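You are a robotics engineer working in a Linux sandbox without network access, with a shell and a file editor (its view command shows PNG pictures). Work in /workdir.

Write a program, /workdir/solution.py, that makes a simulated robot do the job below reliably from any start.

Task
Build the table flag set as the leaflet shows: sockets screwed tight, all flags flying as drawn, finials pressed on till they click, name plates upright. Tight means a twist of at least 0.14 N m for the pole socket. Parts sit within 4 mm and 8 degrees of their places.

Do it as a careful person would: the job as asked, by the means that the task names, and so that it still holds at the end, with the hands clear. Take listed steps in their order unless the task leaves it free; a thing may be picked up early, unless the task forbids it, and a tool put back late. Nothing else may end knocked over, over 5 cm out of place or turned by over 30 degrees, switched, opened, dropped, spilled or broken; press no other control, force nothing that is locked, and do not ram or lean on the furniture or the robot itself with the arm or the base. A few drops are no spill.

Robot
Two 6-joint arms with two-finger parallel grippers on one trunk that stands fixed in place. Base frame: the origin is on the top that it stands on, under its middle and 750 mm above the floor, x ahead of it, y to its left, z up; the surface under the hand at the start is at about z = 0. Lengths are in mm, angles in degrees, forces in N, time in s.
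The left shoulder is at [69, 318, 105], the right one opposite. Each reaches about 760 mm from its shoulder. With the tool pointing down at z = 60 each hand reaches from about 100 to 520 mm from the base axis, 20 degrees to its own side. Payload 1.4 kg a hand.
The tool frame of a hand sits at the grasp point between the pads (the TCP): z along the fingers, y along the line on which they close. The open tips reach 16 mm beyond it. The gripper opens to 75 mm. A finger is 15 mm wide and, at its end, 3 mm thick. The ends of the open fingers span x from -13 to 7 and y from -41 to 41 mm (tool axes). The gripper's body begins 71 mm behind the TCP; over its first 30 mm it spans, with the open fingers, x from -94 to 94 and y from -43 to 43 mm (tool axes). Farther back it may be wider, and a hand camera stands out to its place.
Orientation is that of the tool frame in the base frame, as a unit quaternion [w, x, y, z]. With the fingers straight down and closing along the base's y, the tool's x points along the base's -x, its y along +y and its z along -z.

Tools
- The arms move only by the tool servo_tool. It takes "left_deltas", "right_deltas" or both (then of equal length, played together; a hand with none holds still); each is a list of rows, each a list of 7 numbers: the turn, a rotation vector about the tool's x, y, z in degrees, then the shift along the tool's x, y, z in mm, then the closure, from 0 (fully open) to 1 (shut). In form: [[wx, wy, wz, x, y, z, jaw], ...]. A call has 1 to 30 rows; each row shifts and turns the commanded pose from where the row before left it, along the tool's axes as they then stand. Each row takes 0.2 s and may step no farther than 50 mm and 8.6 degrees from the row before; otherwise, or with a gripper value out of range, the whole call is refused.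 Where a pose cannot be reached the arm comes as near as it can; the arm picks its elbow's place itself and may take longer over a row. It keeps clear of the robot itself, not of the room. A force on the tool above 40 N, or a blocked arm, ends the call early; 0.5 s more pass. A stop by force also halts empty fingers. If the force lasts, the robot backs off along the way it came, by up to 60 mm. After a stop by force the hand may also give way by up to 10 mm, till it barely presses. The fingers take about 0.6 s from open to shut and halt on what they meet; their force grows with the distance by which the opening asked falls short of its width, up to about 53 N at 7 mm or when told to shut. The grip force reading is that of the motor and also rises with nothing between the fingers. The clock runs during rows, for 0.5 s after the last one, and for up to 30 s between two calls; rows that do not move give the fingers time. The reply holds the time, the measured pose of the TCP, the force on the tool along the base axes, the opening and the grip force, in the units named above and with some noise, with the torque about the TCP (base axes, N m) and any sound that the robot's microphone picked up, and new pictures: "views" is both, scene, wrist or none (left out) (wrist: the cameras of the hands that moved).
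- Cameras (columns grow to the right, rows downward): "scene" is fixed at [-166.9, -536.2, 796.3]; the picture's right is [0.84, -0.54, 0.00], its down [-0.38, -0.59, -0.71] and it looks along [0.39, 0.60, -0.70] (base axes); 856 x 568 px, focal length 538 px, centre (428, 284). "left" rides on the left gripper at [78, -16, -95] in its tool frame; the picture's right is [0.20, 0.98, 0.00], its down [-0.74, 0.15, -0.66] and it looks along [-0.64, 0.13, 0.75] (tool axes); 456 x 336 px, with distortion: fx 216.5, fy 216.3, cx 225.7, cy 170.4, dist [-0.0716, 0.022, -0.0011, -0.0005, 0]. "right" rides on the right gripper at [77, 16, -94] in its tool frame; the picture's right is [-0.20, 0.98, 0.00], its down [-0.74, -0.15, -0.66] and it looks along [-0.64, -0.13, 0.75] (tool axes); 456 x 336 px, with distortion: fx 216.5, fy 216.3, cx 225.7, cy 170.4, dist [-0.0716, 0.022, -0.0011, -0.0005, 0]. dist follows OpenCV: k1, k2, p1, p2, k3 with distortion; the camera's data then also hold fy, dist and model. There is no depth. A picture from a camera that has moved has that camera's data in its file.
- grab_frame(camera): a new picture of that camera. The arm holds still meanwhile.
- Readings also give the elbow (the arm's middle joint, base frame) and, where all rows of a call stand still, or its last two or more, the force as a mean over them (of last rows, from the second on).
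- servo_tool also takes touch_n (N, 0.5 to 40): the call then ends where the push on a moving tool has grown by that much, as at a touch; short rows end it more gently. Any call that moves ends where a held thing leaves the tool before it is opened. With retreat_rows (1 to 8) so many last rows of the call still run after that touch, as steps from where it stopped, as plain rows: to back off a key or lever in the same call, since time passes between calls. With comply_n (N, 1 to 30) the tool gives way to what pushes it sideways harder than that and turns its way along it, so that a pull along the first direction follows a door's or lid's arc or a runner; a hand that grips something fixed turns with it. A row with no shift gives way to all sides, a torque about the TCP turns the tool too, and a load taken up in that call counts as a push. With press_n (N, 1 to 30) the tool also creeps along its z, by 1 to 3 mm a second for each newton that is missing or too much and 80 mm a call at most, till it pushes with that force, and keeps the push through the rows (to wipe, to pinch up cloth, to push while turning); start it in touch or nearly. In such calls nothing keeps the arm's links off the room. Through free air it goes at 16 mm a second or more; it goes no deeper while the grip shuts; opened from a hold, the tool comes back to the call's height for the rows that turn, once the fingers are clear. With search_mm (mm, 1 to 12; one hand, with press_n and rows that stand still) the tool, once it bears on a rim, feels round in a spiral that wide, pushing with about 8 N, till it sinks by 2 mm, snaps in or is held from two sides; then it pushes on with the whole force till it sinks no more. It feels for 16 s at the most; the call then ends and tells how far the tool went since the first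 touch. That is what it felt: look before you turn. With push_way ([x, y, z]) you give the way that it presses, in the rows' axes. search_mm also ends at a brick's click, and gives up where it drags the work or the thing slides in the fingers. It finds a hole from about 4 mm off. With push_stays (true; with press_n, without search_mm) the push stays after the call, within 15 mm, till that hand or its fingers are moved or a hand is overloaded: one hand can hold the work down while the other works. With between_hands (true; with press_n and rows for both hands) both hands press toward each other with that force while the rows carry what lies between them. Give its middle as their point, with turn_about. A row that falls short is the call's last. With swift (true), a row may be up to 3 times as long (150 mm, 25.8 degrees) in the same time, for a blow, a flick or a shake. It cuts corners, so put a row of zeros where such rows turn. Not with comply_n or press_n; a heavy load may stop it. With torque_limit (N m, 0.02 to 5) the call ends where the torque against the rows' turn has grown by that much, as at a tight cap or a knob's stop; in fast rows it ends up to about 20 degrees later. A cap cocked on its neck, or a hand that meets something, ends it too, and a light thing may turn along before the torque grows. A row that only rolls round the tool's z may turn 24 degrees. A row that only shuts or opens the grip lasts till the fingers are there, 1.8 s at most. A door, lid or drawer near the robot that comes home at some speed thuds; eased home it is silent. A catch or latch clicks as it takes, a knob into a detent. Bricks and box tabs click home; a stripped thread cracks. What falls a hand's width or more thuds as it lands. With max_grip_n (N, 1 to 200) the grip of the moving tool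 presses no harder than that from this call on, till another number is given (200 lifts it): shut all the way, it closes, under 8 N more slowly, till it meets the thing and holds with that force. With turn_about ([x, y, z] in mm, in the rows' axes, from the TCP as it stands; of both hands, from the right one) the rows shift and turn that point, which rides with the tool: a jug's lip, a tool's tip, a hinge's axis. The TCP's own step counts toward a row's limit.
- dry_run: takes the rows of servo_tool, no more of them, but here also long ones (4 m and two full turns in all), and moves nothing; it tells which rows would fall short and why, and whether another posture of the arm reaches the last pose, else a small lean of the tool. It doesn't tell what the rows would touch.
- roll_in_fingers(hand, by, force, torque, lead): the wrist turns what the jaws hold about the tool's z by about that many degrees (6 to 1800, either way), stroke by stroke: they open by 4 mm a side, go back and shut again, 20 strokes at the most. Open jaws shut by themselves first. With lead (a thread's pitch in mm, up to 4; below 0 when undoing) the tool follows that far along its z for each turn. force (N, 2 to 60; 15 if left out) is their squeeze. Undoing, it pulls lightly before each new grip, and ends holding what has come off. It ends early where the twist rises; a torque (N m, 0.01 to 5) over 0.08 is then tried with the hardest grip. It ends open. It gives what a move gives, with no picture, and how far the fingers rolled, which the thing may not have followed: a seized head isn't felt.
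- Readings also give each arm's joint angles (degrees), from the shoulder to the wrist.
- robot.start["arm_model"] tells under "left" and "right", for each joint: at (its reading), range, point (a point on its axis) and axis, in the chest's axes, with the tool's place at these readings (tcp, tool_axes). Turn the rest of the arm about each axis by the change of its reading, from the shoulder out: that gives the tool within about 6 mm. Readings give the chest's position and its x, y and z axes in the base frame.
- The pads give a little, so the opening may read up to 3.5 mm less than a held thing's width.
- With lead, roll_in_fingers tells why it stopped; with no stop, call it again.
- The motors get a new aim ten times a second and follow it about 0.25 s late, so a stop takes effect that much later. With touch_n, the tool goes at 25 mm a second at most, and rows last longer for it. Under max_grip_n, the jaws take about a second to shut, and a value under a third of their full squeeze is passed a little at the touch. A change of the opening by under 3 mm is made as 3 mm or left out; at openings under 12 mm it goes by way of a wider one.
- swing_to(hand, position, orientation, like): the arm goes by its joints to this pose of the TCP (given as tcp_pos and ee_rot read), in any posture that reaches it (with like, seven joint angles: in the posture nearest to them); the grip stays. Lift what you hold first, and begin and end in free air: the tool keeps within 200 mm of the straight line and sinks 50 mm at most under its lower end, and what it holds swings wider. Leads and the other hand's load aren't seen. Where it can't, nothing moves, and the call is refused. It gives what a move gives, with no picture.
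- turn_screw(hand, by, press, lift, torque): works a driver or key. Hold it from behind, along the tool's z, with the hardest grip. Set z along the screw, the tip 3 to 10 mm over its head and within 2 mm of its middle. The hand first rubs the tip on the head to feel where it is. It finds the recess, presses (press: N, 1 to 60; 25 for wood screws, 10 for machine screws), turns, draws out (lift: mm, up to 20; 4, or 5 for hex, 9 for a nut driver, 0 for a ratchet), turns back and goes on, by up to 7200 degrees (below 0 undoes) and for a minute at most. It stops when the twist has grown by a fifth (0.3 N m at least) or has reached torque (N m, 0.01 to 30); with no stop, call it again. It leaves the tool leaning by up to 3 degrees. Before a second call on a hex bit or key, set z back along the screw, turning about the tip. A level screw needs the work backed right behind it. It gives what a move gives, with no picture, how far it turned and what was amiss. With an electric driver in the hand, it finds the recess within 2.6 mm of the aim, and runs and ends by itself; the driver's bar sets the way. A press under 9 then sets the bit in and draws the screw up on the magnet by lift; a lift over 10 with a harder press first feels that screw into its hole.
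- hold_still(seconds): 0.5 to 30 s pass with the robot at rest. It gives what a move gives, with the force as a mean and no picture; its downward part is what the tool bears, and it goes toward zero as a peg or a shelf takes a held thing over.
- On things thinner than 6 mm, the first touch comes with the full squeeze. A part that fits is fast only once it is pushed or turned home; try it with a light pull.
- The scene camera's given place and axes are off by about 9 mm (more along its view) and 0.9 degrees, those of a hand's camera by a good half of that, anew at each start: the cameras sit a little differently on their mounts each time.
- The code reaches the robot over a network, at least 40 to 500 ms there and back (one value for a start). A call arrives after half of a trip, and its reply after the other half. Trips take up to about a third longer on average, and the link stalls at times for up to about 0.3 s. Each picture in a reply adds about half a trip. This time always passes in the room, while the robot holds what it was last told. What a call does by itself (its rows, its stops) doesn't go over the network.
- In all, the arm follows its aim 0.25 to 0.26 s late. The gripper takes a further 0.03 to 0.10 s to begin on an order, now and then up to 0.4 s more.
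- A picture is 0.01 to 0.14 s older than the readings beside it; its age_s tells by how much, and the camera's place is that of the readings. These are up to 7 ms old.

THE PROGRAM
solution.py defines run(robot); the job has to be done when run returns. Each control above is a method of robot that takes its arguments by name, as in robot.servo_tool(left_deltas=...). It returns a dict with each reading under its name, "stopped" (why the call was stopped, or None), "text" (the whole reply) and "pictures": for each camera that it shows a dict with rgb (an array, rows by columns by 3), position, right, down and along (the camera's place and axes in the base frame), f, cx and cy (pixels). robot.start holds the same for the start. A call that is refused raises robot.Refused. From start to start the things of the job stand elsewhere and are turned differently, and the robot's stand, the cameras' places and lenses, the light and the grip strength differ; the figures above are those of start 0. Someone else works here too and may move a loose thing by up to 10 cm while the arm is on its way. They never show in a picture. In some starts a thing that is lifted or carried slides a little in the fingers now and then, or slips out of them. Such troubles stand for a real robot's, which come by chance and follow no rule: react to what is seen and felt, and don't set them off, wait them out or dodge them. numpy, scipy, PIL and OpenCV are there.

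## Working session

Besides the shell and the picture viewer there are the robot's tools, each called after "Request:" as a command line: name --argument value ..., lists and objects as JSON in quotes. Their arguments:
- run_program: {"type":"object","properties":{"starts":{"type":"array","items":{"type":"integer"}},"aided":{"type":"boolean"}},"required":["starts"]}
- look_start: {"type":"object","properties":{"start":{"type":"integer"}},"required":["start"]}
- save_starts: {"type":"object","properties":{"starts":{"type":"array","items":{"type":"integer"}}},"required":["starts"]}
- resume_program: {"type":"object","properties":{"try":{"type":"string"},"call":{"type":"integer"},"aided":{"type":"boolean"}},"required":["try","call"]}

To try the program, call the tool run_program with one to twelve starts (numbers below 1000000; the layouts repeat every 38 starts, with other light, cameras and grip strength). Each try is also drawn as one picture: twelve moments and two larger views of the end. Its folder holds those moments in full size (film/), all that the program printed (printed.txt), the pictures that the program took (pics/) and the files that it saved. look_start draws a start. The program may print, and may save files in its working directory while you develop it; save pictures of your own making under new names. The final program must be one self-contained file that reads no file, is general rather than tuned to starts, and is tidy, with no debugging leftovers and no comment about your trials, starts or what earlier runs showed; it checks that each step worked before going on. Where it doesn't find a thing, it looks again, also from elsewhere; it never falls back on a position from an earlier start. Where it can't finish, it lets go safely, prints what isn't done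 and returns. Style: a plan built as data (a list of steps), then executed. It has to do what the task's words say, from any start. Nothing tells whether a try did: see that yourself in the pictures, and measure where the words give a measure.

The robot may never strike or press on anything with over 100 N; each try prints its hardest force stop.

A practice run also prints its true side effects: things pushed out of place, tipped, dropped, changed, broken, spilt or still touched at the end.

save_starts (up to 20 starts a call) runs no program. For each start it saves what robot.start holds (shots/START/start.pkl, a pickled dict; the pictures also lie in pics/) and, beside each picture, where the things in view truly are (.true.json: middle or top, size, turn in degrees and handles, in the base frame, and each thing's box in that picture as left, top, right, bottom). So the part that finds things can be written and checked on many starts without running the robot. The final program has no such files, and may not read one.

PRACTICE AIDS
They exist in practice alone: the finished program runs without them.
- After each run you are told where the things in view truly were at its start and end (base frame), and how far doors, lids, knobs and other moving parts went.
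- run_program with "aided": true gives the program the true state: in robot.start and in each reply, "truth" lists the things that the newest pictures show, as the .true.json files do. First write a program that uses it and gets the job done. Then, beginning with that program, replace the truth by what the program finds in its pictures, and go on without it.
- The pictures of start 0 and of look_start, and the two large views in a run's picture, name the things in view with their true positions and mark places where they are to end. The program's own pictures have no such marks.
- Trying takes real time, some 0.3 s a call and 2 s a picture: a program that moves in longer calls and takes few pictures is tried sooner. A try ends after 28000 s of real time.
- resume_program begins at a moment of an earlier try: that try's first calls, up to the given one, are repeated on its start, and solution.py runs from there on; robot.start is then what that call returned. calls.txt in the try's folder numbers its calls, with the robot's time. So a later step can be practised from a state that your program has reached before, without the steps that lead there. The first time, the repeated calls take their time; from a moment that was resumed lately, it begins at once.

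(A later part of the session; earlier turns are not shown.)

```bash
cd /workdir; cat > e4.py <<'E'
from ed import *
# riders
sub('f_arm','''        self.held, self.grips, self.grasp, self.taken = None, None, None, None
''','''        self.held, self.grips, self.grasp, self.taken = None, None, None, None
        self.riders = {}  # things that are stuck to the held one, with their poses in its frame
''')
sub('f_arm','''        if self.held is not None:
            self.held.pose = self.tool @ inverse(self.grasp)
''','''        for thing, at in self.load().items():
            thing.pose = self.tool @ at
''')
between('f_arm','    def hand(self, width, load=True):',None,'''    def load(self):
        """The things that the hand carries, with their poses in tool axes."""
        things = {self.held: np.eye(4), **self.riders} if self.held else {}
        return {thing: inverse(self.grasp) @ at for thing, at in things.items()}

    def hand(self, width, skip=()):
        """The balls of the gripper and of what it carries, in tool axes."""
        load = [moved_balls(at, thing.kind.balls) for thing, at in self.load().items() if thing not in skip]
        return np.concatenate([gripper_balls(self.side, width), *load])
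''')
sub('g_planning','def __init__(self, arm, things, other, other_joints, hand):','def __init__(self, arm, things, other, other_joints, hand, skip=()):')
sub('g_planning','other.hand(other.width)[','other.hand(other.width, skip)[')
between('i_cell','    def space(self, arm','    def free_arms(','''    def space(self, arm, hand=None, skip=(), beside=None):
        """The arm's room once the other arm is parked, unless that one is busy where it is, or is taken to be in the posture beside."""
        other = self.other(arm)
        things = [thing for thing in self.things + self.zones if thing not in (*skip, *arm.load(), *other.load())]
        if beside is None:
            beside = other.joints if other is self.busy else mirrored(PARKED, other.side)
        return Space(arm, things, other, beside, arm.hand(max(arm.width, arm.opening)) if hand is None else hand, skip)

''')
sub('i_cell','''            other, space = self.other(arm), self.space(arm)
            self.take_route(arm, Space(arm, space.things, other, other.joints, space.hand), posture)
''','''            self.take_route(arm, self.space(arm, beside=self.other(arm).joints), posture)
''')
sub('i_cell','self.busy.hand(0, load=False)[','gripper_balls(self.busy.side, 0)[')
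sub('j_moves','arm.hand(opening, load=False)','gripper_balls(arm.side, opening)')
sub('l_handling','arm.held, arm.grasp = thing, grasp @','arm.held, arm.riders, arm.grasp = thing, {}, grasp @')
between('l_handling','def pick(cell','def set_down(','''def take_hold(arm, thing, move):
    """Goes the last stretch to a thing, and shuts the fingers on it."""
    tool = thing.pose @ move.grasp
    arm.glide(tool @ shift(z=-19), 8)
    arm.line_up(tool @ shift(z=-10), tool[:3, Z], 1.1)
    arm.glide(tool @ shift(z=move.grips.press), 4)
    print("    pick miss", offset(arm.tool, tool))
    if length(offset(arm.tool, tool)[3:]) > 2.2 or length(offset(arm.tool, tool)[:3]) > 9:
        raise Trouble(f"the hand doesn't get square to the {thing.kind.name}")
    close_on(arm, thing, move.grips, move.grasp)


def pick(cell, thing, move, views, rise):
    """Takes a thing and lifts it; if its board comes up with it, both are set back."""
    arm, board = move.arm, carrier(cell, thing)
    thing.missed += (thing.pose @ move.grasp,)
    cell.go(arm, arm.solve(thing.pose @ move.grasp @ shift(z=-APPROACH)), move.grips.opening)
    view = arm.look()
    confirm(cell, thing, view, views)
    board_shows = board and sight_stand(cell, board, [view], thing.middle()).support > 0.6
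    take_hold(arm, thing, move)
    taken = arm.tool
    arm.glide(shift(z=rise) @ taken, 8)
    view = check_grip(arm)
    if board_shows and sight_stand(cell, board, [view], taken[:3, 3]).support < 0.3:
        arm.glide(taken, 4)
        let_go(arm)
        cell.lost.add(board)
        raise Trouble(f"the {thing.kind.name} sticks in its {board.kind.name}")
    thing.missed = thing.missed[:-1]


''')
sub('l_handling','''def fetch(cell, kind''','''def any_grip(arm, grips, grasps, costs):
    """The move of an errand that has no goal but to get the thing into a hand."""
    return Move(costs.min(), arm, grips, grasps[costs.argmin()], np.eye(4)) if len(costs) else None


def best_meeting(cell, giver, errand, away):
    """A posture in which an arm holds out a thing that it carries, and the other arm's move with it, which begins with a shift away."""
    thing, taker, count, found = errand.thing, cell.other(giver), 4000, []
    carried, tools = giver.load()[thing], pose(Rotation.random(count, cell.rng).as_matrix())
    tools[:, :3, 3] = cell.rng.uniform((200, -60, 140), (380, 60, 280), (count, 3)) - tools[:, :3, :3] @ carry(carried, [thing.kind.middle])[0]
    tools, costs = cheap_first(tools, reach_costs(giver, tools, 0) + 2 * giver.side * tools[:, Y, Z] + 2 * cell.rng.random(count), 300)
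    for tool, cost in list(zip(*cheap_first(tools, np.where(cell.space(giver).clearance(giver.solve(tools)) > 20, costs, np.inf), 80))):
        for grips in errand.grips:
            space = cell.space(taker, gripper_balls(taker.side, grips.opening), [thing], giver.solve(tool))
            takes = tool @ carried @ np.array([grips.tools, shift(*away) @ grips.tools])
            free, costs = cheap_first(np.arange(len(grips.tools)), grips.costs + reach_costs(taker, takes[0], 0) + reach_costs(taker, takes[1], 0), 100)
            for some in takes:
                free, costs = cheap_first(free, costs + room_costs(space, some[free], 0), 100)
            move = errand.move(taker, grips, grips.tools[free], cost + costs)
            found += [(giver.solve(tool), move)] * bool(move)
        if len(found) > 20:
            break
    if not found:
        raise Trouble(f"both hands don't get to the {thing.kind.name}")
    return min(found, key=lambda meeting: meeting[1].cost)


def meet(cell, giver, errand, away=(0, 0, 0)):
    """Has the other hand grip a thing that one hand carries; that one is then busy holding it still."""
    thing, (posture, move) = errand.thing, best_meeting(cell, giver, errand, away)
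    print("    meet", giver.name, move.cost, move.grips.width, move.grasp[:3, 3])
    cell.go(giver, posture)
    check_grip(giver)
    cell.busy, taker = giver, move.arm
    views = [cell.look_at(thing.middle(), 190, skip=[thing], elevation=35)]
    views.append(cell.look_at(thing.middle(), 190, skip=[thing], apart_from=views, elevation=35))
    cell.go(taker, taker.postures(thing.pose @ move.grasp @ shift(z=-APPROACH)), move.grips.opening)
    views.append(taker.look())
    for view in views:
        view.covers = view.covers + gripper_pieces(giver.tool, giver.width)
    seen = max((fit_thing(thing.kind, start, views, cell.others(thing), (5, 5, 5, 4, 4, 4))
                for start in (thing.pose, best_shift(thing.kind.drawn, thing.pose, views, 14))), key=lambda seen: seen.score)
    print(f"    offered {seen.score:.2f} {seen.support:.2f}", offset(seen.pose, thing.pose))
    if not seen.support > 0.5:
        raise Trouble(f"the {thing.kind.name} is not where the {giver.name} hand holds it out")
    thing.pose = seen.pose
    take_hold(taker, thing, move)


def hand_over(cell, giver):
    """Of two hands that grip the same load, has the busy one let go and leave."""
    let_go(giver)
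    withdraw(giver, 50)
    cell.busy = cell.other(giver)
    cell.park(giver)
    cell.busy = None
    check_grip(cell.other(giver))


def fetch(cell, kind''')
sub('p_flags','''def hang_flag(cell, k):''','''def wedging(poses, other):
    """How deep the cloth of a flag at these poses is in the sleeve of another, or the other's cloth in its sleeve."""
    cloth, relative = np.column_stack(grid(np.linspace(7, 91, 22), [0], np.linspace(2, 58, 15))), inverse(other.pose) @ poses
    return -np.min([FLAGS[0].solids[0].distance(carry(T, cloth)).min(-1) for T in (relative, inverse(relative))], 0)


def stuck_to(flag, flags, depth=2.5):
    return [other for other in flags if other is not flag and wedging(flag.pose, other) > depth]


def way_out(flag, other):
    """The direction, in a flag's frame and along the cloth that is stuck, in which it soonest comes free of another."""
    cloth = min((flag, other), key=lambda one: (other if one is flag else flag).distance(carry(one.pose, one.kind.balls[:, :3])).min())
    ways = (cloth.pose @ turn(Y, np.arange(0, 360, 15)))[:, :3, X]
    slides = pose(position=ways[:, None] * np.arange(4, 100, 4)[:, None])
    stuck = wedging(slides @ flag.pose, other) > -3
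    costs = 4 * stuck.shape[1] - 4 * stuck[:, ::-1].argmax(1) * stuck.any(1) - 40 * ways @ unit(flag.middle() - other.middle())
    return ways[np.where(stuck.any(1), costs, -np.inf).argmin()] @ flag.pose[:3, :3]


def pull_apart(cell, knot):
    """Lifts flags that are stuck together, passes them on till a hand has a firm grip on the midmost, and pulls the others off it."""
    poses, links = {flag: flag.pose for flag in knot}, {flag: len(stuck_to(flag, knot)) for flag in knot}
    first = easiest(cell, [Errand(flag, FLAG_GRIPS[:3], 40, any_grip) for flag in knot])
    arm = fetch(cell, first.thing.kind, lambda *_: first, None).arm
    while len(poses) > 1:
        arm.riders = {flag: inverse(poses[arm.held]) @ at for flag, at in poses.items() if flag is not arm.held}
        arm.set_opening(0)
        midmost = links[arm.held] >= len(poses) - 1
        flag, pulls = (min if midmost else max)(arm.riders, key=links.get), midmost and arm.grips is not PINCH_GRIPS
        away = PULL * way_out(flag, arm.held) * pulls
        print("    tangle", arm.name, arm.held.kind.name, flag.kind.name, pulls, away)
        meet(cell, arm, Errand(flag, (CLOTH_GRIPS, SLEEVE_GRIPS), 0, any_grip), away)
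        taker, arm.riders = cell.other(arm), {other: at for other, at in arm.riders.items() if other is not flag}
        if not pulls:
            taker.riders = {other: inverse(poses[flag]) @ at for other, at in poses.items() if other is not flag}
            hand_over(cell, arm)
            arm = taker
            continue
        for hand in cell.arms:
            hand.set_opening(0, max_grip_n=200)
        start, goal = taker.tool, flag.pose @ shift(*away) @ taker.grasp
        for share in np.linspace(0.1, 1, 10):
            taker.follow(taker.postures(nudge(start, offset(goal, start) * np.linspace(share - 0.1, share, 4)[1:, None])))
            print("    pull", share * PULL, offset(taker.tool, start), taker.force, taker.width, arm.width)
        del poses[flag]
        cell.busy = None
        check_grip(taker)
        put_away(cell, taker)
    put_away(cell, arm)


def untangle_flags(cell):
    flags = cell.all(*FLAGS)
    for count in range(4):
        for arm in cell.arms:
            if arm.held is not None:
                put_away(cell, arm)
        for flag in flags:
            if count or cell.troubles or stuck_to(flag, flags, -3):
                locate(cell, flag)
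        knot = [flag for flag in flags if stuck_to(flag, flags)]
        if not knot:
            return
        pull_apart(cell, knot)
    raise Trouble("the flags don't come apart")


def hang_flag(cell, k):''')
sub('p_flags','''FLAG_RESTS =''','''FLAG_GRIPS = (SLEEVE_GRIPS, PINCH_GRIPS, CLOTH_GRIPS, FLAG_END_GRIPS)
FLAG_RESTS =''')
sub('p_flags','''CLOTH_TOP = COLLAR_TOP + 58
''','''CLOTH_TOP = COLLAR_TOP + 58
PULL = 110.0  # how far a hand draws one flag from another; most of it only bends the soft arms
''')
sub('p_flags','Errand(flag, (SLEEVE_GRIPS, PINCH_GRIPS, CLOTH_GRIPS, FLAG_END_GRIPS), 40','Errand(flag, FLAG_GRIPS, 40')
between('s_plan','''            *(Step(2, f"screw''','''

MOST_TROUBLES''','''            Step(2, "pull apart any flags that are stuck together", untangle_flags),
            *(Step(3, f"screw the {name} socket tight", fit_socket, SOCKET, k) for k, name in places),
            *(Step(4, f"stand the {name} pole in its socket", place_pole, POLE, k) for k, name in places),
            *(Step(5, f"fly the {name} flag", fit_flag, FLAGS[k], k) for k, name in places[::-1]),
            *(Step(6, f"press on the {name} finial", press_finial, FINIAL, k) for k, name in places),
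            *(Step(7, f"stand the {kind.name} in its slot", stand_plate, kind, k) for k, kind in enumerate(PLATES)),
            Step(8, "check that all flags still fly as drawn", check_flags)]
''')
E
python e4.py
python - <<'E'
s=open('/workdir/dev.py').read()
s=s.replace("    for a in cell.arms: a.take_readings(r)\n","    for a in cell.arms: a.riders=getattr(a,'riders',{}); a.take_readings(r)\n")
open('/workdir/dev.py','w').write(s)
s=open('/workdir/off.py').read()
s=s.replace("    cell.busy=None\n","    cell.busy=None\n    for a in cell.arms: a.riders=getattr(a,'riders',{})\n")
open('/workdir/off.py','w').write(s)
s=open('/workdir/x3.py').read()
s=s.replace("    try: carry_out(cell,steps);","    steps[:]=[s for s in steps if s.stage<=LAST_STAGE]\n    try: carry_out(cell,steps);").replace("STATE=[]","STATE=[]; LAST_STAGE=99")
open('/workdir/x3.py','w').write(s)
E
echo "LAST_STAGE=2; CAP_TROUBLES=3" > x5.py; python build.py dev.py x3.py x5.py
cat > t57.py <<'E'
from off import *
import feas
for s in (56,60,61):
    cell=feas.first(s); flags=cell.all(*FLAGS)
    print(s,[(a.kind.name,b.kind.name,round(float(wedging(a.pose,b)),1)) for a in flags for b in flags if a is not b])
    knot=[f for f in flags if stuck_to(f,flags)]
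    if not knot: continue
    t=time.time()
    first=easiest(cell,[Errand(f,FLAG_GRIPS[:3],40,any_grip) for f in knot]); m=next_move(cell,first,first.thing,0)
    print(first.thing.kind.name,m.arm.name,m.cost,m.grips.width,m.grips.opening,time.time()-t)
    arm=m.arm; arm.held,arm.grasp,arm.grips=first.thing,m.grasp,m.grips; arm.width=m.grips.width; arm.opening=0
    arm.riders={f:inverse(arm.held.pose)@f.pose for f in knot if f is not arm.held}
    f=list(arm.riders)[0]; w=way_out(f,arm.held); print('way',w,f.pose[:3,:3]@w)
    q,mv=best_meeting(cell,arm,Errand(f,(CLOTH_GRIPS,SLEEVE_GRIPS),0,any_grip),PULL*w)
    print(q,mv.cost,mv.grips.width,mv.grasp[:3,3],time.time()-t)
E
python t57.py
```

```text
56 [('Chinese flag', 'office flag', -62.1), ('Chinese flag', 'German flag', -85.2), ('office flag', 'Chinese flag', -62.1), ('office flag', 'German flag', 6.7), ('German flag', 'Chinese flag', -85.2), ('German flag', 'office flag', 6.7)]
German flag left 0.46805693108460455 14.6 28 0.2721233367919922
way [ 0.  -0.7 -0.7] [-0.  -0.7 -0.7]
[ -9.6 -17.5 142.9 -16.9  61.2 -17.7] -0.3497640144717402 1.2 [55.8  0.  20. ] 2.0995144844055176
60 [('German flag', 'Chinese flag', 6.6), ('German flag', 'office flag', -46.8), ('Chinese flag', 'German flag', 6.6), ('Chinese flag', 'office flag', -103.7), ('office flag', 'German flag', -46.8), ('office flag', 'Chinese flag', -103.7)]
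Chinese flag right 5.849356822436738 14.6 22 0.1126556396484375
way [ 0.8  0.  -0.6] [-1.   0.1  0. ]
[ 34.    2.8  84.5  46.7 -24.5  50.8] 1.7390057957914045 1.2 [83.8  0.  36. ] 1.8505337238311768
61 [('Chinese flag', 'German flag', -0.9), ('Chinese flag', 'office flag', -68.8), ('German flag', 'Chinese flag', -0.9), ('German flag', 'office flag', -70.7), ('office flag', 'Chinese flag', -68.8), ('office flag', 'German flag', -70.7)]
```

```bash
cd /workdir; cat > e5.py <<'E'
from ed import *
between('p_flags','''    slides = pose(position=ways[:, None] * np.arange(4''','''

def pull_apart''','''    stuck = wedging(pose(position=ways[:, None] * np.arange(100, -1, -4)[:, None]) @ flag.pose, other) > -3
    return ways[(stuck.argmax(1) + 10 * ways @ unit(flag.middle() - other.middle())).argmax()] @ flag.pose[:3, :3]
''')
sub('h_parts','''lathe([(78.6, 6.4), (82.8, 6.4)], "steel")])''','''lathe([(78.6, 6.4), (82.8, 6.4)], "steel")], (), ((0, 0), (0, 90)))''')
sub('h_parts','''"brass")], ("brass",)),
          Kind("Germany plate", [box((-44.7, 44.7), (-1.9, 1.9), (0, 34.2), "steel")]))''','''"brass")], ("brass",), ((0, 0), (90, 0))),
          Kind("Germany plate", [box((-44.7, 44.7), (-1.9, 1.9), (0, 34.2), "steel")], (), ((0, 0), (90, 0))))''')
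sub('h_search','''def search(kind, views, low, high, others, count=1):
    """Things of a kind that the views show between two corners of the table, the likeliest first; the others are known."""
    reach = kind.size.max()
    views = [view.without([other for other in others if other.kind in SHOWY]) for view in views]
''','''def bands(view, long, broad, low, high):
    """The ends of the straight bands of that size that a view shows best, as if they lay on a board between two corners."""
    middle, reach = (low[:2] + high[:2]) / 2, min(length(high[:2] - low[:2]) / 2, 260) + long / 2
    points = np.dstack(np.broadcast_arrays(*np.meshgrid(np.arange(-reach, reach, 4), np.arange(-reach, reach)), 0.0))
    found, half = [], round(0.55 * broad)
    for frame in shift(*middle, BOARD_TOP) @ turn(Z, np.arange(0, 180, 2)):
        pixels = view.pixels(carry(frame, points))
        rgb = cv2.blur(np.float32(sample(view.rgb, pixels)), (4, 1))
        slope = length(np.roll(rgb, 1, 0) - np.roll(rgb, -1, 0))
        edges = slope / (slope + 0.1 * length(rgb) + 6) * (sample(view.open, pixels) > 250)
        lines = cv2.dilate(cv2.blur(cv2.dilate(edges, np.ones((2, 1))), (int(long / 4), 1)), np.ones((2 + (broad > 10) * 2, 1)))
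        clutter = np.minimum(np.roll(lines, half + 7, 0), np.roll(lines, -half - 7, 0))
        scores = np.minimum(np.roll(lines, half + 1, 0), np.roll(lines, 1 - half, 0)) - 0.5 * clutter
        spot = points.reshape(-1, 3)[scores.argmax()]
        found.append((scores.max(), carry(frame, spot + np.outer((-0.5, 0.5), (long, 0, 0)))))
    found = [ends for _, ends in sorted(found, key=lambda band: -band[0])]
    return [ends for k, ends in enumerate(found) if all(length(ends.mean(0) - better.mean(0)) > 25 for better in found[:k])][:3]


def search_by_edges(kind, views, low, high, others):
    """The best fit of a lying thing without a colour of its own, as a list of one, or of none if nothing fits well."""
    size, found = np.sort(kind.solids[0].high - kind.solids[0].low), []
    views = best_views(views, np.r_[(low[:2] + high[:2]) / 2, 0], 0.3 * length(high[:2] - low[:2]), 4) if len(views) > 4 else views
    for view in views:
        eye = view.camera[:3, 3]
        for ends in bands(view.without([other for other in others if other.kind is not POLE_BOARD and other.kind is not FLAG_BOARD]), size[2], size[1], low, high):
            for heights in ((4, 4), (12, 12), (4, 17), (17, 4), (4, 32), (32, 4), (25, 25)):
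                first, last = eye + (ends - eye) * ((eye[Z] - np.array(heights)) / (eye[Z] - BOARD_TOP))[:, None]
                way = unit(last - first)
                along = pose(np.column_stack([way, unit(np.cross(UP, way)), np.cross(way, unit(np.cross(UP, way)))]), (first + last) / 2)
                found.append(fit_thing(kind, along @ pose(kind.rests[-1][:3, :3]) @ shift(*-kind.middle), views, others))
    found = [thing for thing in found if thing.score > 0.35 and thing.middle()[Z] > -3]
    for best in sorted(found, key=lambda thing: -thing.score)[:1]:
        slides = shift(*np.outer(np.arange(-24, 25, 4), kind.size == kind.size.max()).T)
        best = max((fit_thing(kind, best.pose @ slide, views, others) for slide in slides), key=lambda thing: thing.score)
        return [right_way_round(best, views, others)] * (best.score > 0.5)
    return []


def search(kind, views, low, high, others, count=1):
    """Things of a kind that the views show between two corners of the table, the likeliest first; the others are known."""
    if not kind.colours:
        return search_by_edges(kind, views, low, high, others)
    reach = kind.size.max()
    views = [view.without([other for other in others if other.kind in SHOWY]) for view in views]
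''')
E
python e5.py; python build.py; cat > t58.py <<'E'
from vv import *
from tt import truth_at
import time
def test(run,cs,kind,spot,r=170):
    views=[vload(run,c) for c in cs]; th=views[-1].things
    me=min((t for t in th if t.kind is kind),key=lambda t:length(t.middle()[:2]-spot[:2]))
    others=[t for t in th if t is not me]
    t=time.time(); f=search(kind,views,spot-r,spot+r,others)
    print(run,cs,[(x.middle(),round(x.score,2),round(float(heading(x.pose,Z if kind is POLE else X))),round(float(lean(x.pose)))) for x in f],round(time.time()-t,1))
    return [shot(v,f[0].middle() if f else spot,110,250,f,str(c)) for v,c in zip(views,cs)]
if __name__=='__main__':
  for run,lo,hi,spot in (('033_start45',649,700,(384,-303,5)),('036_start55',573,640,(201,-22,5)),('037_start64',483,560,(275,70,10))):
    spot=np.array(spot,float); out=[]
    for c in calls(run):
        if lo<=c<=hi:
            v=vload(run,c); out.append((c,round(v.shows(spot+np.array([(0,0,0),(50,0,0),(-50,0,0),(0,50,0),(0,-50,0)])),1),int(length(v.camera[:3,3]-spot))))
    print(run,out); print([ (t['centre'],t['yaw'],t['tilt']) for t in truth_at(run,out[-1][0]) if t['name']=='flag pole' and 'yaw' in t])
E
python t58.py; grep -n "TROUBLE\|##\|not where" runs/036_start53/out.txt | tail -22; python -c "
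from tt import *
track('036_start53','germany name',700,2000)"
```

```text
033_start45 [(649, 0.6, 392), (652, 1.0, 431), (655, 0.0, 277), (658, 0.2, 367), (661, 0.8, 344), (663, 1.0, 423), (666, 1.0, 408), (668, 1.0, 507), (671, 1.0, 477), (673, 0.0, 407), (676, 1.0, 378), (678, 0.0, 407), (681, 0.6, 350), (683, 0.0, 273), (690, 0.0, 263), (691, 0.0, 264), (692, 0.0, 264), (693, 0.0, 264), (694, 0.0, 264), (695, 0.0, 264)]
[([415.0, -172.0, 115.0], 102.0, 0), ([384.0, -303.0, 7.0], 125.0, 92), ([203.0, -166.0, 115.0], 87.0, 2)]
036_start55 [(573, 1.0, 268), (576, 0.8, 195), (578, 0.8, 296), (581, 1.0, 333), (584, 1.0, 291), (586, 0.4, 208), (591, 1.0, 410), (594, 0.6, 381), (596, 0.0, 563), (598, 0.0, 386), (600, 0.0, 388), (602, 1.0, 326), (604, 1.0, 248), (607, 0.6, 353), (611, 0.0, 194), (615, 0.0, 494), (617, 0.0, 712), (620, 0.0, 615), (622, 0.0, 444), (624, 0.0, 365), (626, 0.0, 228), (630, 0.4, 259), (632, 1.0, 379), (634, 0.2, 480), (636, 0.0, 388), (638, 0.0, 612)]
[([430.0, 35.0, 115.0], -140.0, 0), ([325.0, 33.0, 115.0], 106.0, 0), ([201.0, -22.0, 21.0], -171.0, 102)]
037_start64 [(483, 0.0, 230), (486, 1.0, 289), (488, 1.0, 344), (491, 0.6, 289), (494, 1.0, 312), (497, 0.4, 247), (499, 1.0, 337), (502, 1.0, 412), (505, 0.0, 702), (507, 0.0, 477), (509, 0.0, 343), (511, 0.0, 213), (513, 0.6, 266), (517, 0.8, 288), (519, 0.2, 382), (521, 0.2, 562), (523, 0.0, 606), (526, 0.0, 661), (528, 0.0, 452), (530, 0.0, 304), (532, 0.0, 163), (534, 0.6, 314), (537, 0.8, 238), (539, 1.0, 378), (541, 0.0, 322), (543, 0.0, 565), (546, 0.6, 338), (550, 0.6, 314), (553, 1.0, 330), (557, 0.4, 228), (559, 0.8, 337)]
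[([434.0, 31.0, 115.0], -165.0, 0), ([275.0, 70.0, 29.0], -22.0, 100), ([330.0, 21.0, 115.0], 69.0, 0)]
372:## press on the Germany finial 0
374:the finial is not where it was
403:## stand the China plate in its slot 0
423:TROUBLE at call 936 []
427:## stand the China plate in its slot 1
439:TROUBLE at call 954 []
443:## stand the China plate in its slot 2
455:TROUBLE at call 972 []
459:## stand the China plate in its slot 3
476:## stand the Germany plate in its slot 0
496:TROUBLE at call 1032 []
500:## stand the Germany plate in its slot 1
512:TROUBLE at call 1054 []
516:## stand the Germany plate in its slot 2
526:TROUBLE at call 1069 []
530:## stand the Germany plate in its slot 3
542:TROUBLE at call 1088 []
546:## stand the Germany plate in its slot 4
566:TROUBLE at call 1120 []
570:## stand the Germany plate in its slot 5
580:TROUBLE at call 1135 []
583:## end
708 (348, -299, 25, 0, 0); 1012 (348, -299, 55, 0, 1); 1015 (291, -60, 71, 91, 11); 1017 (291, -59, 55, 91, 10); 1034 (293, -60, 64, 90, 6); 1036 (292, -57, 67, 91, 11); 1038 (293, -58, 56, 91, 11); 1056 (293, -60, 62, 90, 6); 1058 (293, -59, 69, 91, 11); 1060 (294, -59, 56, 91, 11); 1071 (293, -55, 62, 91, 7); 1073 (293, -58, 67, 91, 11); 1075 (293, -57, 55, 91, 11); 1090 (294, -59, 64, 90, 7); 1092 (295, -58, 69, 91, 11); 1094 (293, -56, 57, 91, 11); 1107 (291, -59, 56, 91, 10); 1122 (294, -60, 63, 91, 6); 1124 (294, -58, 69, 92, 11); 1126 (293, -57, 56, 92, 13); 1137 (294, -57, 63, 91, 7); 1139 (296, -54, 74, 91, 7); 1141 (170, 47, 52, 2, 2); 
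```

```bash
cd /workdir; cat > t59.py <<'E'
from t58 import *
ims=[]
for run,cs,spot in (('033_start45',(652,661,666,676),(384,-303,5)),('036_start55',(573,576,578,581),(230,-40,5)),('036_start55',(584,602),(201,-22,5)),('037_start64',(486,488,494,499),(245,30,10)),('037_start64',(494,517),(275,70,10))):
    ims+=test(run,cs,POLE,np.array(spot,float))
cv2.imwrite('v/a.png',mont(ims,4))
E
python t59.py
```

```text
033_start45 (652, 661, 666, 676) [(array([ 664.45, -663.91,    9.27]), 0.95, -83, 90)] 5.7
036_start55 (573, 576, 578, 581) [(array([343.07, 197.81,   1.12]), 0.87, 1, 90)] 5.3
036_start55 (584, 602) [(array([101.54, 253.81,  25.01]), 0.83, 96, 96)] 2.4
037_start64 (486, 488, 494, 499) [(array([353.25, 231.53,   4.27]), 0.95, 0, 88)] 5.1
037_start64 (494, 517) [(array([ 364.1 , -144.92,    1.34]), 0.88, -180, 91)] 2.3
```

View /workdir/v/a.png

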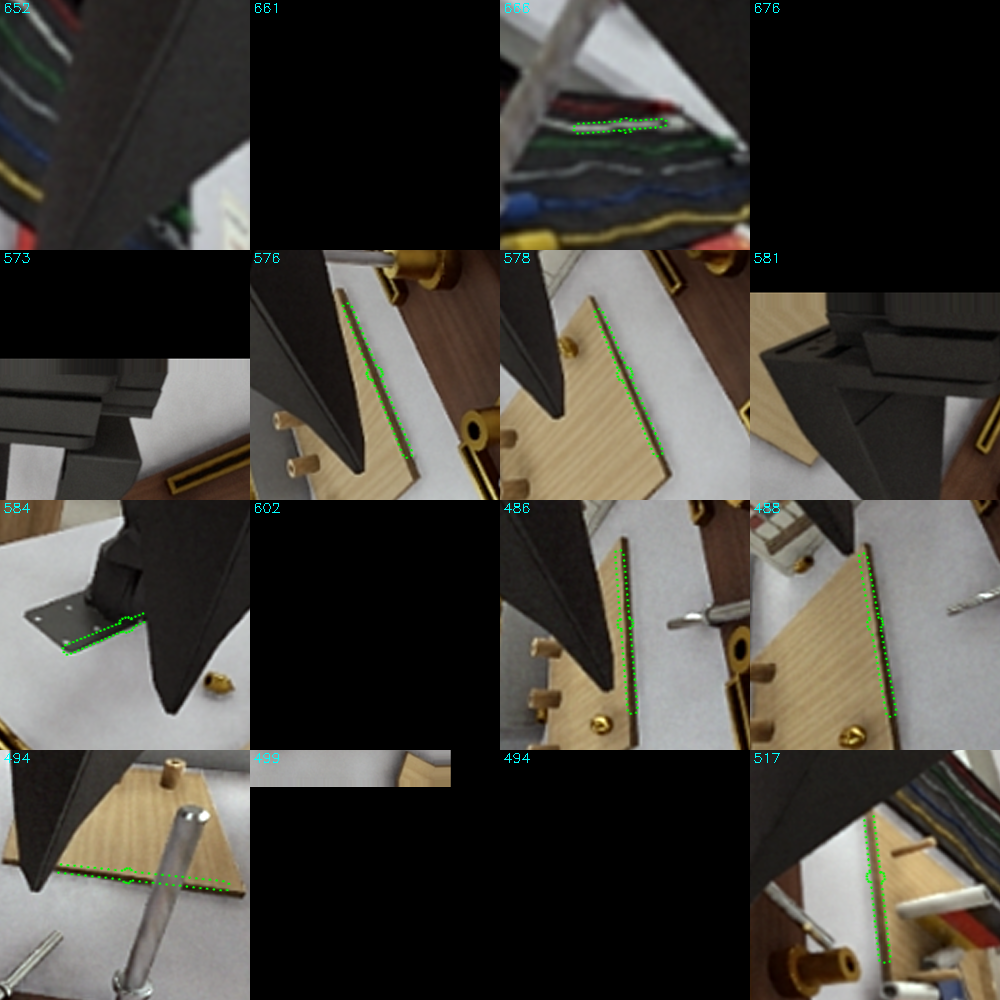

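```bash
cd /workdir; cat > e6.py <<'E'
from ed import *
between('h_search','def bands(','def search(kind','''def bands(view, long, broad, low, high, others):
    """The ends of the straight bands of that size that a view shows best between two corners, apart from the outlines of known things."""
    stands = [other for other in others if other.kind in (BASE, POLE_BOARD, FLAG_BOARD)]
    unknown = view.without([other for other in others if other not in stands]).open > 0
    for piece in (piece for stand in stands for piece in stand.pieces()):
        unknown &= cv2.morphologyEx(np.uint8(view.open_area(0, [piece])), cv2.MORPH_GRADIENT, np.ones((7, 7), np.uint8)) == 0
    middle, reach = (low[:2] + high[:2]) / 2, (length(high[:2] - low[:2]) + long) / 2
    points = np.dstack(np.broadcast_arrays(*np.meshgrid(np.arange(-reach, reach, 4), np.arange(-reach, reach)), 0.0))
    found, half = [], round(0.55 * broad)
    for frame in shift(*middle, BOARD_TOP) @ turn(Z, np.arange(0, 180, 2)):
        places = carry(frame, points)
        pixels = view.pixels(places)
        rgb = cv2.blur(np.float32(sample(view.rgb, pixels)), (4, 1))
        slope = length(np.roll(rgb, 1, 0) - np.roll(rgb, -1, 0))
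        edges = slope / (slope + 0.1 * length(rgb) + 6) * sample(np.uint8(unknown), pixels)
        lines = cv2.dilate(cv2.blur(cv2.dilate(edges, np.ones((2, 1))), (int(long / 4), 1)), np.ones((2 + (broad > 10) * 2, 1)))
        clutter = np.minimum(np.roll(lines, half + 7, 0), np.roll(lines, -half - 7, 0))
        scores = np.minimum(np.roll(lines, half + 1, 0), np.roll(lines, 1 - half, 0)) - 0.5 * clutter
        scores *= ((places[..., :2] > low[:2]) & (places[..., :2] < high[:2])).all(-1)
        found.append((scores.max(), carry(frame, points.reshape(-1, 3)[scores.argmax()] + np.outer((-0.5, 0.5), (long, 0, 0)))))
    found = [ends for score, ends in sorted(found, key=lambda band: -band[0]) if score > 0.1]
    return [ends for k, ends in enumerate(found) if all(length(ends.mean(0) - better.mean(0)) > 25 for better in found[:k])][:2]


def search_by_edges(kind, views, low, high, others):
    """The best fit of a lying thing without a colour of its own, as a list of one, or of none if nothing fits well."""
    size, found = np.sort(kind.solids[0].high - kind.solids[0].low), []

    def fitted(start, views):
        thing = fit_thing(kind, start, views, others)
        axis = carry(thing.pose, kind.middle + np.outer(np.linspace(-0.5, 0.5, 20), kind.size * (kind.size == kind.size.max())))
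        if min(axis[:, Z].min(), *(other.distance(axis).min() for other in others)) < -0.5 or sum(view.shows(axis) for view in views) < 1.3:
            thing.score = 0
        return thing

    for view in views[-4:]:
        eye = view.camera[:3, 3]
        for ends in bands(view, size[2], size[1], np.maximum(low[:2], eye[:2] - 350), np.minimum(high[:2], eye[:2] + 350), others):
            near = best_views(views, ends.mean(0), 50, 4)
            for heights in ((4, 4), (12, 12), (4, 17), (17, 4), (4, 35), (35, 4), (12, 45), (45, 12), (25, 25)):
                first, last = eye + (ends - eye) * ((eye[Z] - np.array(heights)) / (eye[Z] - BOARD_TOP))[:, None]
                way, across = unit(last - first), unit(np.cross(UP, last - first))
                along = pose(np.column_stack([way, across, np.cross(way, across)]) @ kind.rests[-1][:3, :3], (first + last) / 2)
                found.append((fitted(along @ shift(*-kind.middle), near), near))
    for best, near in sorted(found, key=lambda choice: -choice[0].score)[:1]:
        slides = shift(*np.outer(np.arange(-36, 37, 4), kind.size == kind.size.max()).T)
        best = max((fitted(best.pose @ slide, near) for slide in slides), key=lambda thing: thing.score)
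        return [right_way_round(best, near, others)] * (best.score > 0.5)
    return []


''')
E
python e6.py; python build.py; sed -i 's/others=\[t for t in th if t is not me\]/others=[MAST,*FEET]+[t for t in th if t is not me]/' t58.py; grep -n "LEADS" vv.py | head -1; python t59.py
```

```text
033_start45 (652, 661, 666, 676) [(array([ 400.53, -288.41,    6.01]), 0.91, -1, 92)] 6.2
036_start55 (573, 576, 578, 581) [(array([201.14, -15.02,  19.28]), 0.76, -86, 103)] 7.4
036_start55 (584, 602) [(array([201.31, -17.88,  18.9 ]), 0.81, 97, 76)] 3.3
037_start64 (486, 488, 494, 499) [(array([268.53,  61.82,  28.26]), 0.89, -115, 79)] 7.1
037_start64 (494, 517) [(array([267.56,  62.77,  27.44]), 0.92, 65, 100)] 3.0
```

View /workdir/v/a.png

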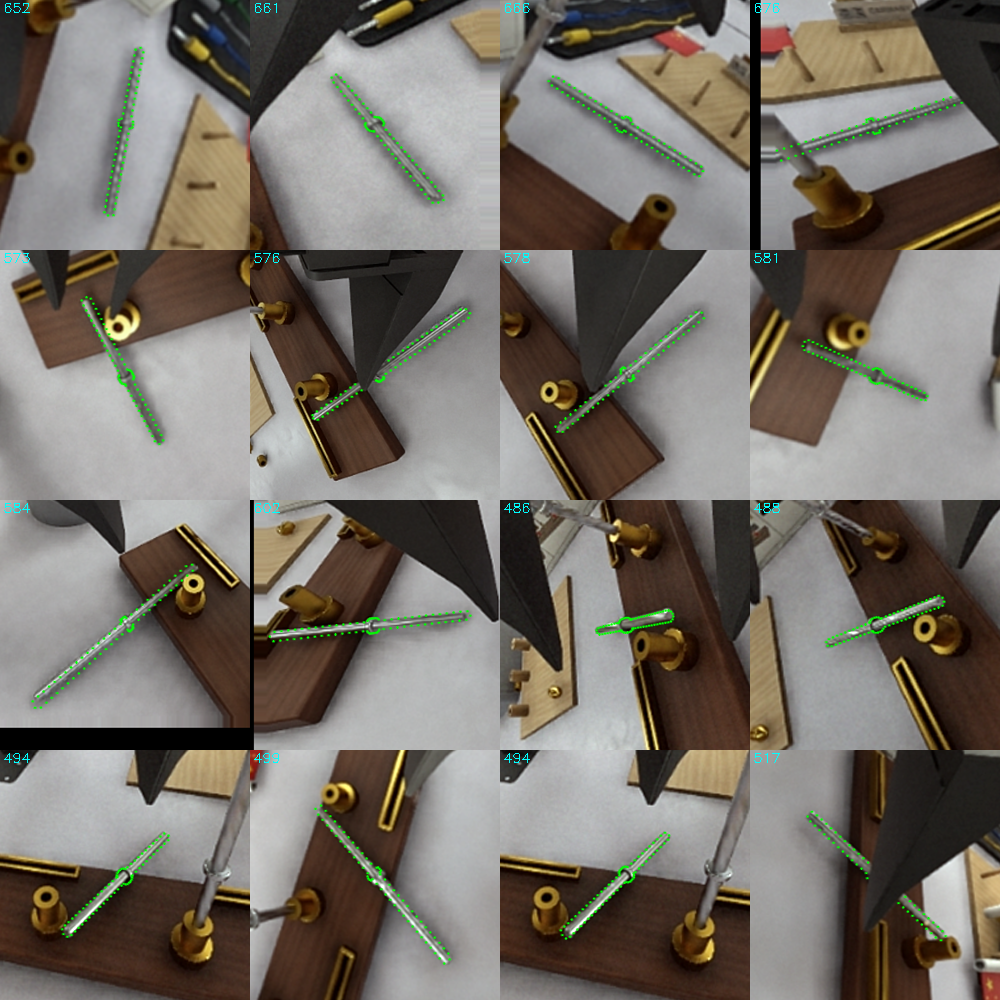

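```bash
cd /workdir; cat > t60.py <<'E'
from t58 import *
ENDS=[lathe([(0,3.85),(5,3.85)],"steel"),lathe([(5,3.85),(153,3.85)]),lathe([(153,3.85),(157,3.85),(158,3.1)],"steel"),POLE.solids[1]]
def marks(p,views,others):
    out=[]
    blockers=[q for o in others for q in o.pieces() if o.kind is not LEAFLET]
    for flip in (np.eye(4),shift(z=161.4)@turn(X,180)):
        f=fit_outline(ENDS,p@flip,views,(1.5,1.5,1.5,.5,.5,.5),blockers,(3,2,2),pivot=(0,0,80))
        out.append((round(f.support,2),f.count,round(float(lean(f.pose)))))
    return out
for run,css,spot in (('033_start45',[(652,661,666,676),(661,676),(649,661,681)],(384,-303,5)),('036_start55',[(573,576,578,581),(584,602),(573,604),(576,578,604),(573,584)],(230,-40,5)),('037_start64',[(486,488,494,499),(494,517),(517,537),(486,513,537)],(245,30,10))):
  for cs in css:
    spot=np.array(spot,float); views=[vload(run,c) for c in cs]; th=views[-1].things
    me=min((t for t in th if t.kind is POLE),key=lambda t:length(t.middle()[:2]-spot[:2])); others=[MAST,*FEET]+[t for t in th if t is not me]
    f=search(POLE,views,spot-100,spot+100,others)
    print(run,cs,f and (round(f[0].score,2),marks(f[0].pose,views,others)))
E
python t60.py
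```

```text
033_start45 (652, 661, 666, 676) (0.91, [(0.84, 138, 92), (0.84, 134, 87)])
033_start45 (661, 676) (0.83, [(0.76, 72, 93), (0.76, 76, 87)])
033_start45 (649, 661, 681) (0.81, [(0.78, 96, 89), (0.67, 99, 91)])
036_start55 (573, 576, 578, 581) (0.87, [(0.61, 44, 90), (0.66, 43, 90)])
036_start55 (584, 602) (0.82, [(0.78, 102, 78), (0.84, 104, 102)])
036_start55 (573, 604) (0.79, [(0.71, 95, 104), (0.59, 90, 76)])
036_start55 (576, 578, 604) (0.77, [(0.66, 131, 97), (0.61, 127, 82)])
036_start55 (573, 584) (0.75, [(0.74, 77, 102), (0.66, 82, 78)])
037_start64 (486, 488, 494, 499) (0.88, [(0.87, 178, 79), (0.77, 181, 101)])
037_start64 (494, 517) (0.93, [(0.88, 62, 80), (0.84, 61, 100)])
037_start64 (517, 537) (0.72, [(0.67, 59, 88), (0.58, 62, 91)])
037_start64 (486, 513, 537) (0.91, [(0.8, 123, 81), (0.75, 133, 99)])
```

```bash
cd /workdir && ls && wc -l src/*
```

```text
D.py
S.py
__pycache__
al.py
ba.py
build.py
cal0.py
ck.py
cl.py
dev.py
dv.py
e1.py
e2.py
e3.py
e4.py
e5.py
e6.py
ed.py
feas.py
fit.py
kin.py
lag.py
lg.py
mon.sh
mont.py
off.py
old
ortho.py
path.py
pics
runs
seg.sh
sfm.py
shapefit.py
shots
show.py
sm.py
solution.py
src
src_036
src_037
start0
t10.py
t11.py
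t12.py
t13.py
t14.py
t15.py
t16.py
t17.py
t18.py
t19.py
t20.py
t21.py
t22.py
t23.py
t24.py
t25.py
t26.py
t27.py
t28.py
t29.py
t3.py
t30.py
t31.py
t32.py
t33.py
t34.py
t35.py
t36.py
t37.py
t38.py
t39.py
t4.py
t40.py
t41.py
t42.py
t43.py
t44.py
t45.py
t46.py
t47.py
t48.py
t49.py
t5.py
t50.py
t51.py
t52.py
t53.py
t54.py
t55.py
t56.py
t57.py
t58.py
t59.py
t6.py
t60.py
t7.py
t8.py
t9.py
t_finger.py
t_finger2.py
t_post.py
truth.py
tt.py
v
vp.py
vside.py
vv.py
x1.py
x2.py
x3.py
x4.py
x5.py
xlib.py
   151 src/a_geometry.py
   158 src/b_shapes.py
    30 src/c_colours.py
   251 src/d_vision.py
   177 src/e_calibration.py
   235 src/f_arm.py
   104 src/g_planning.py
    51 src/h_parts.py
   252 src/h_search.py
   190 src/i_cell.py
   144 src/j_moves.py
    79 src/k_stock.py
   526 src/l_handling.py
   171 src/m_fitting.py
   104 src/n_sockets.py
    33 src/o_poles.py
   203 src/p_flags.py
    57 src/q_finials.py
    49 src/r_plates.py
   100 src/s_plan.py
  3065 total
```

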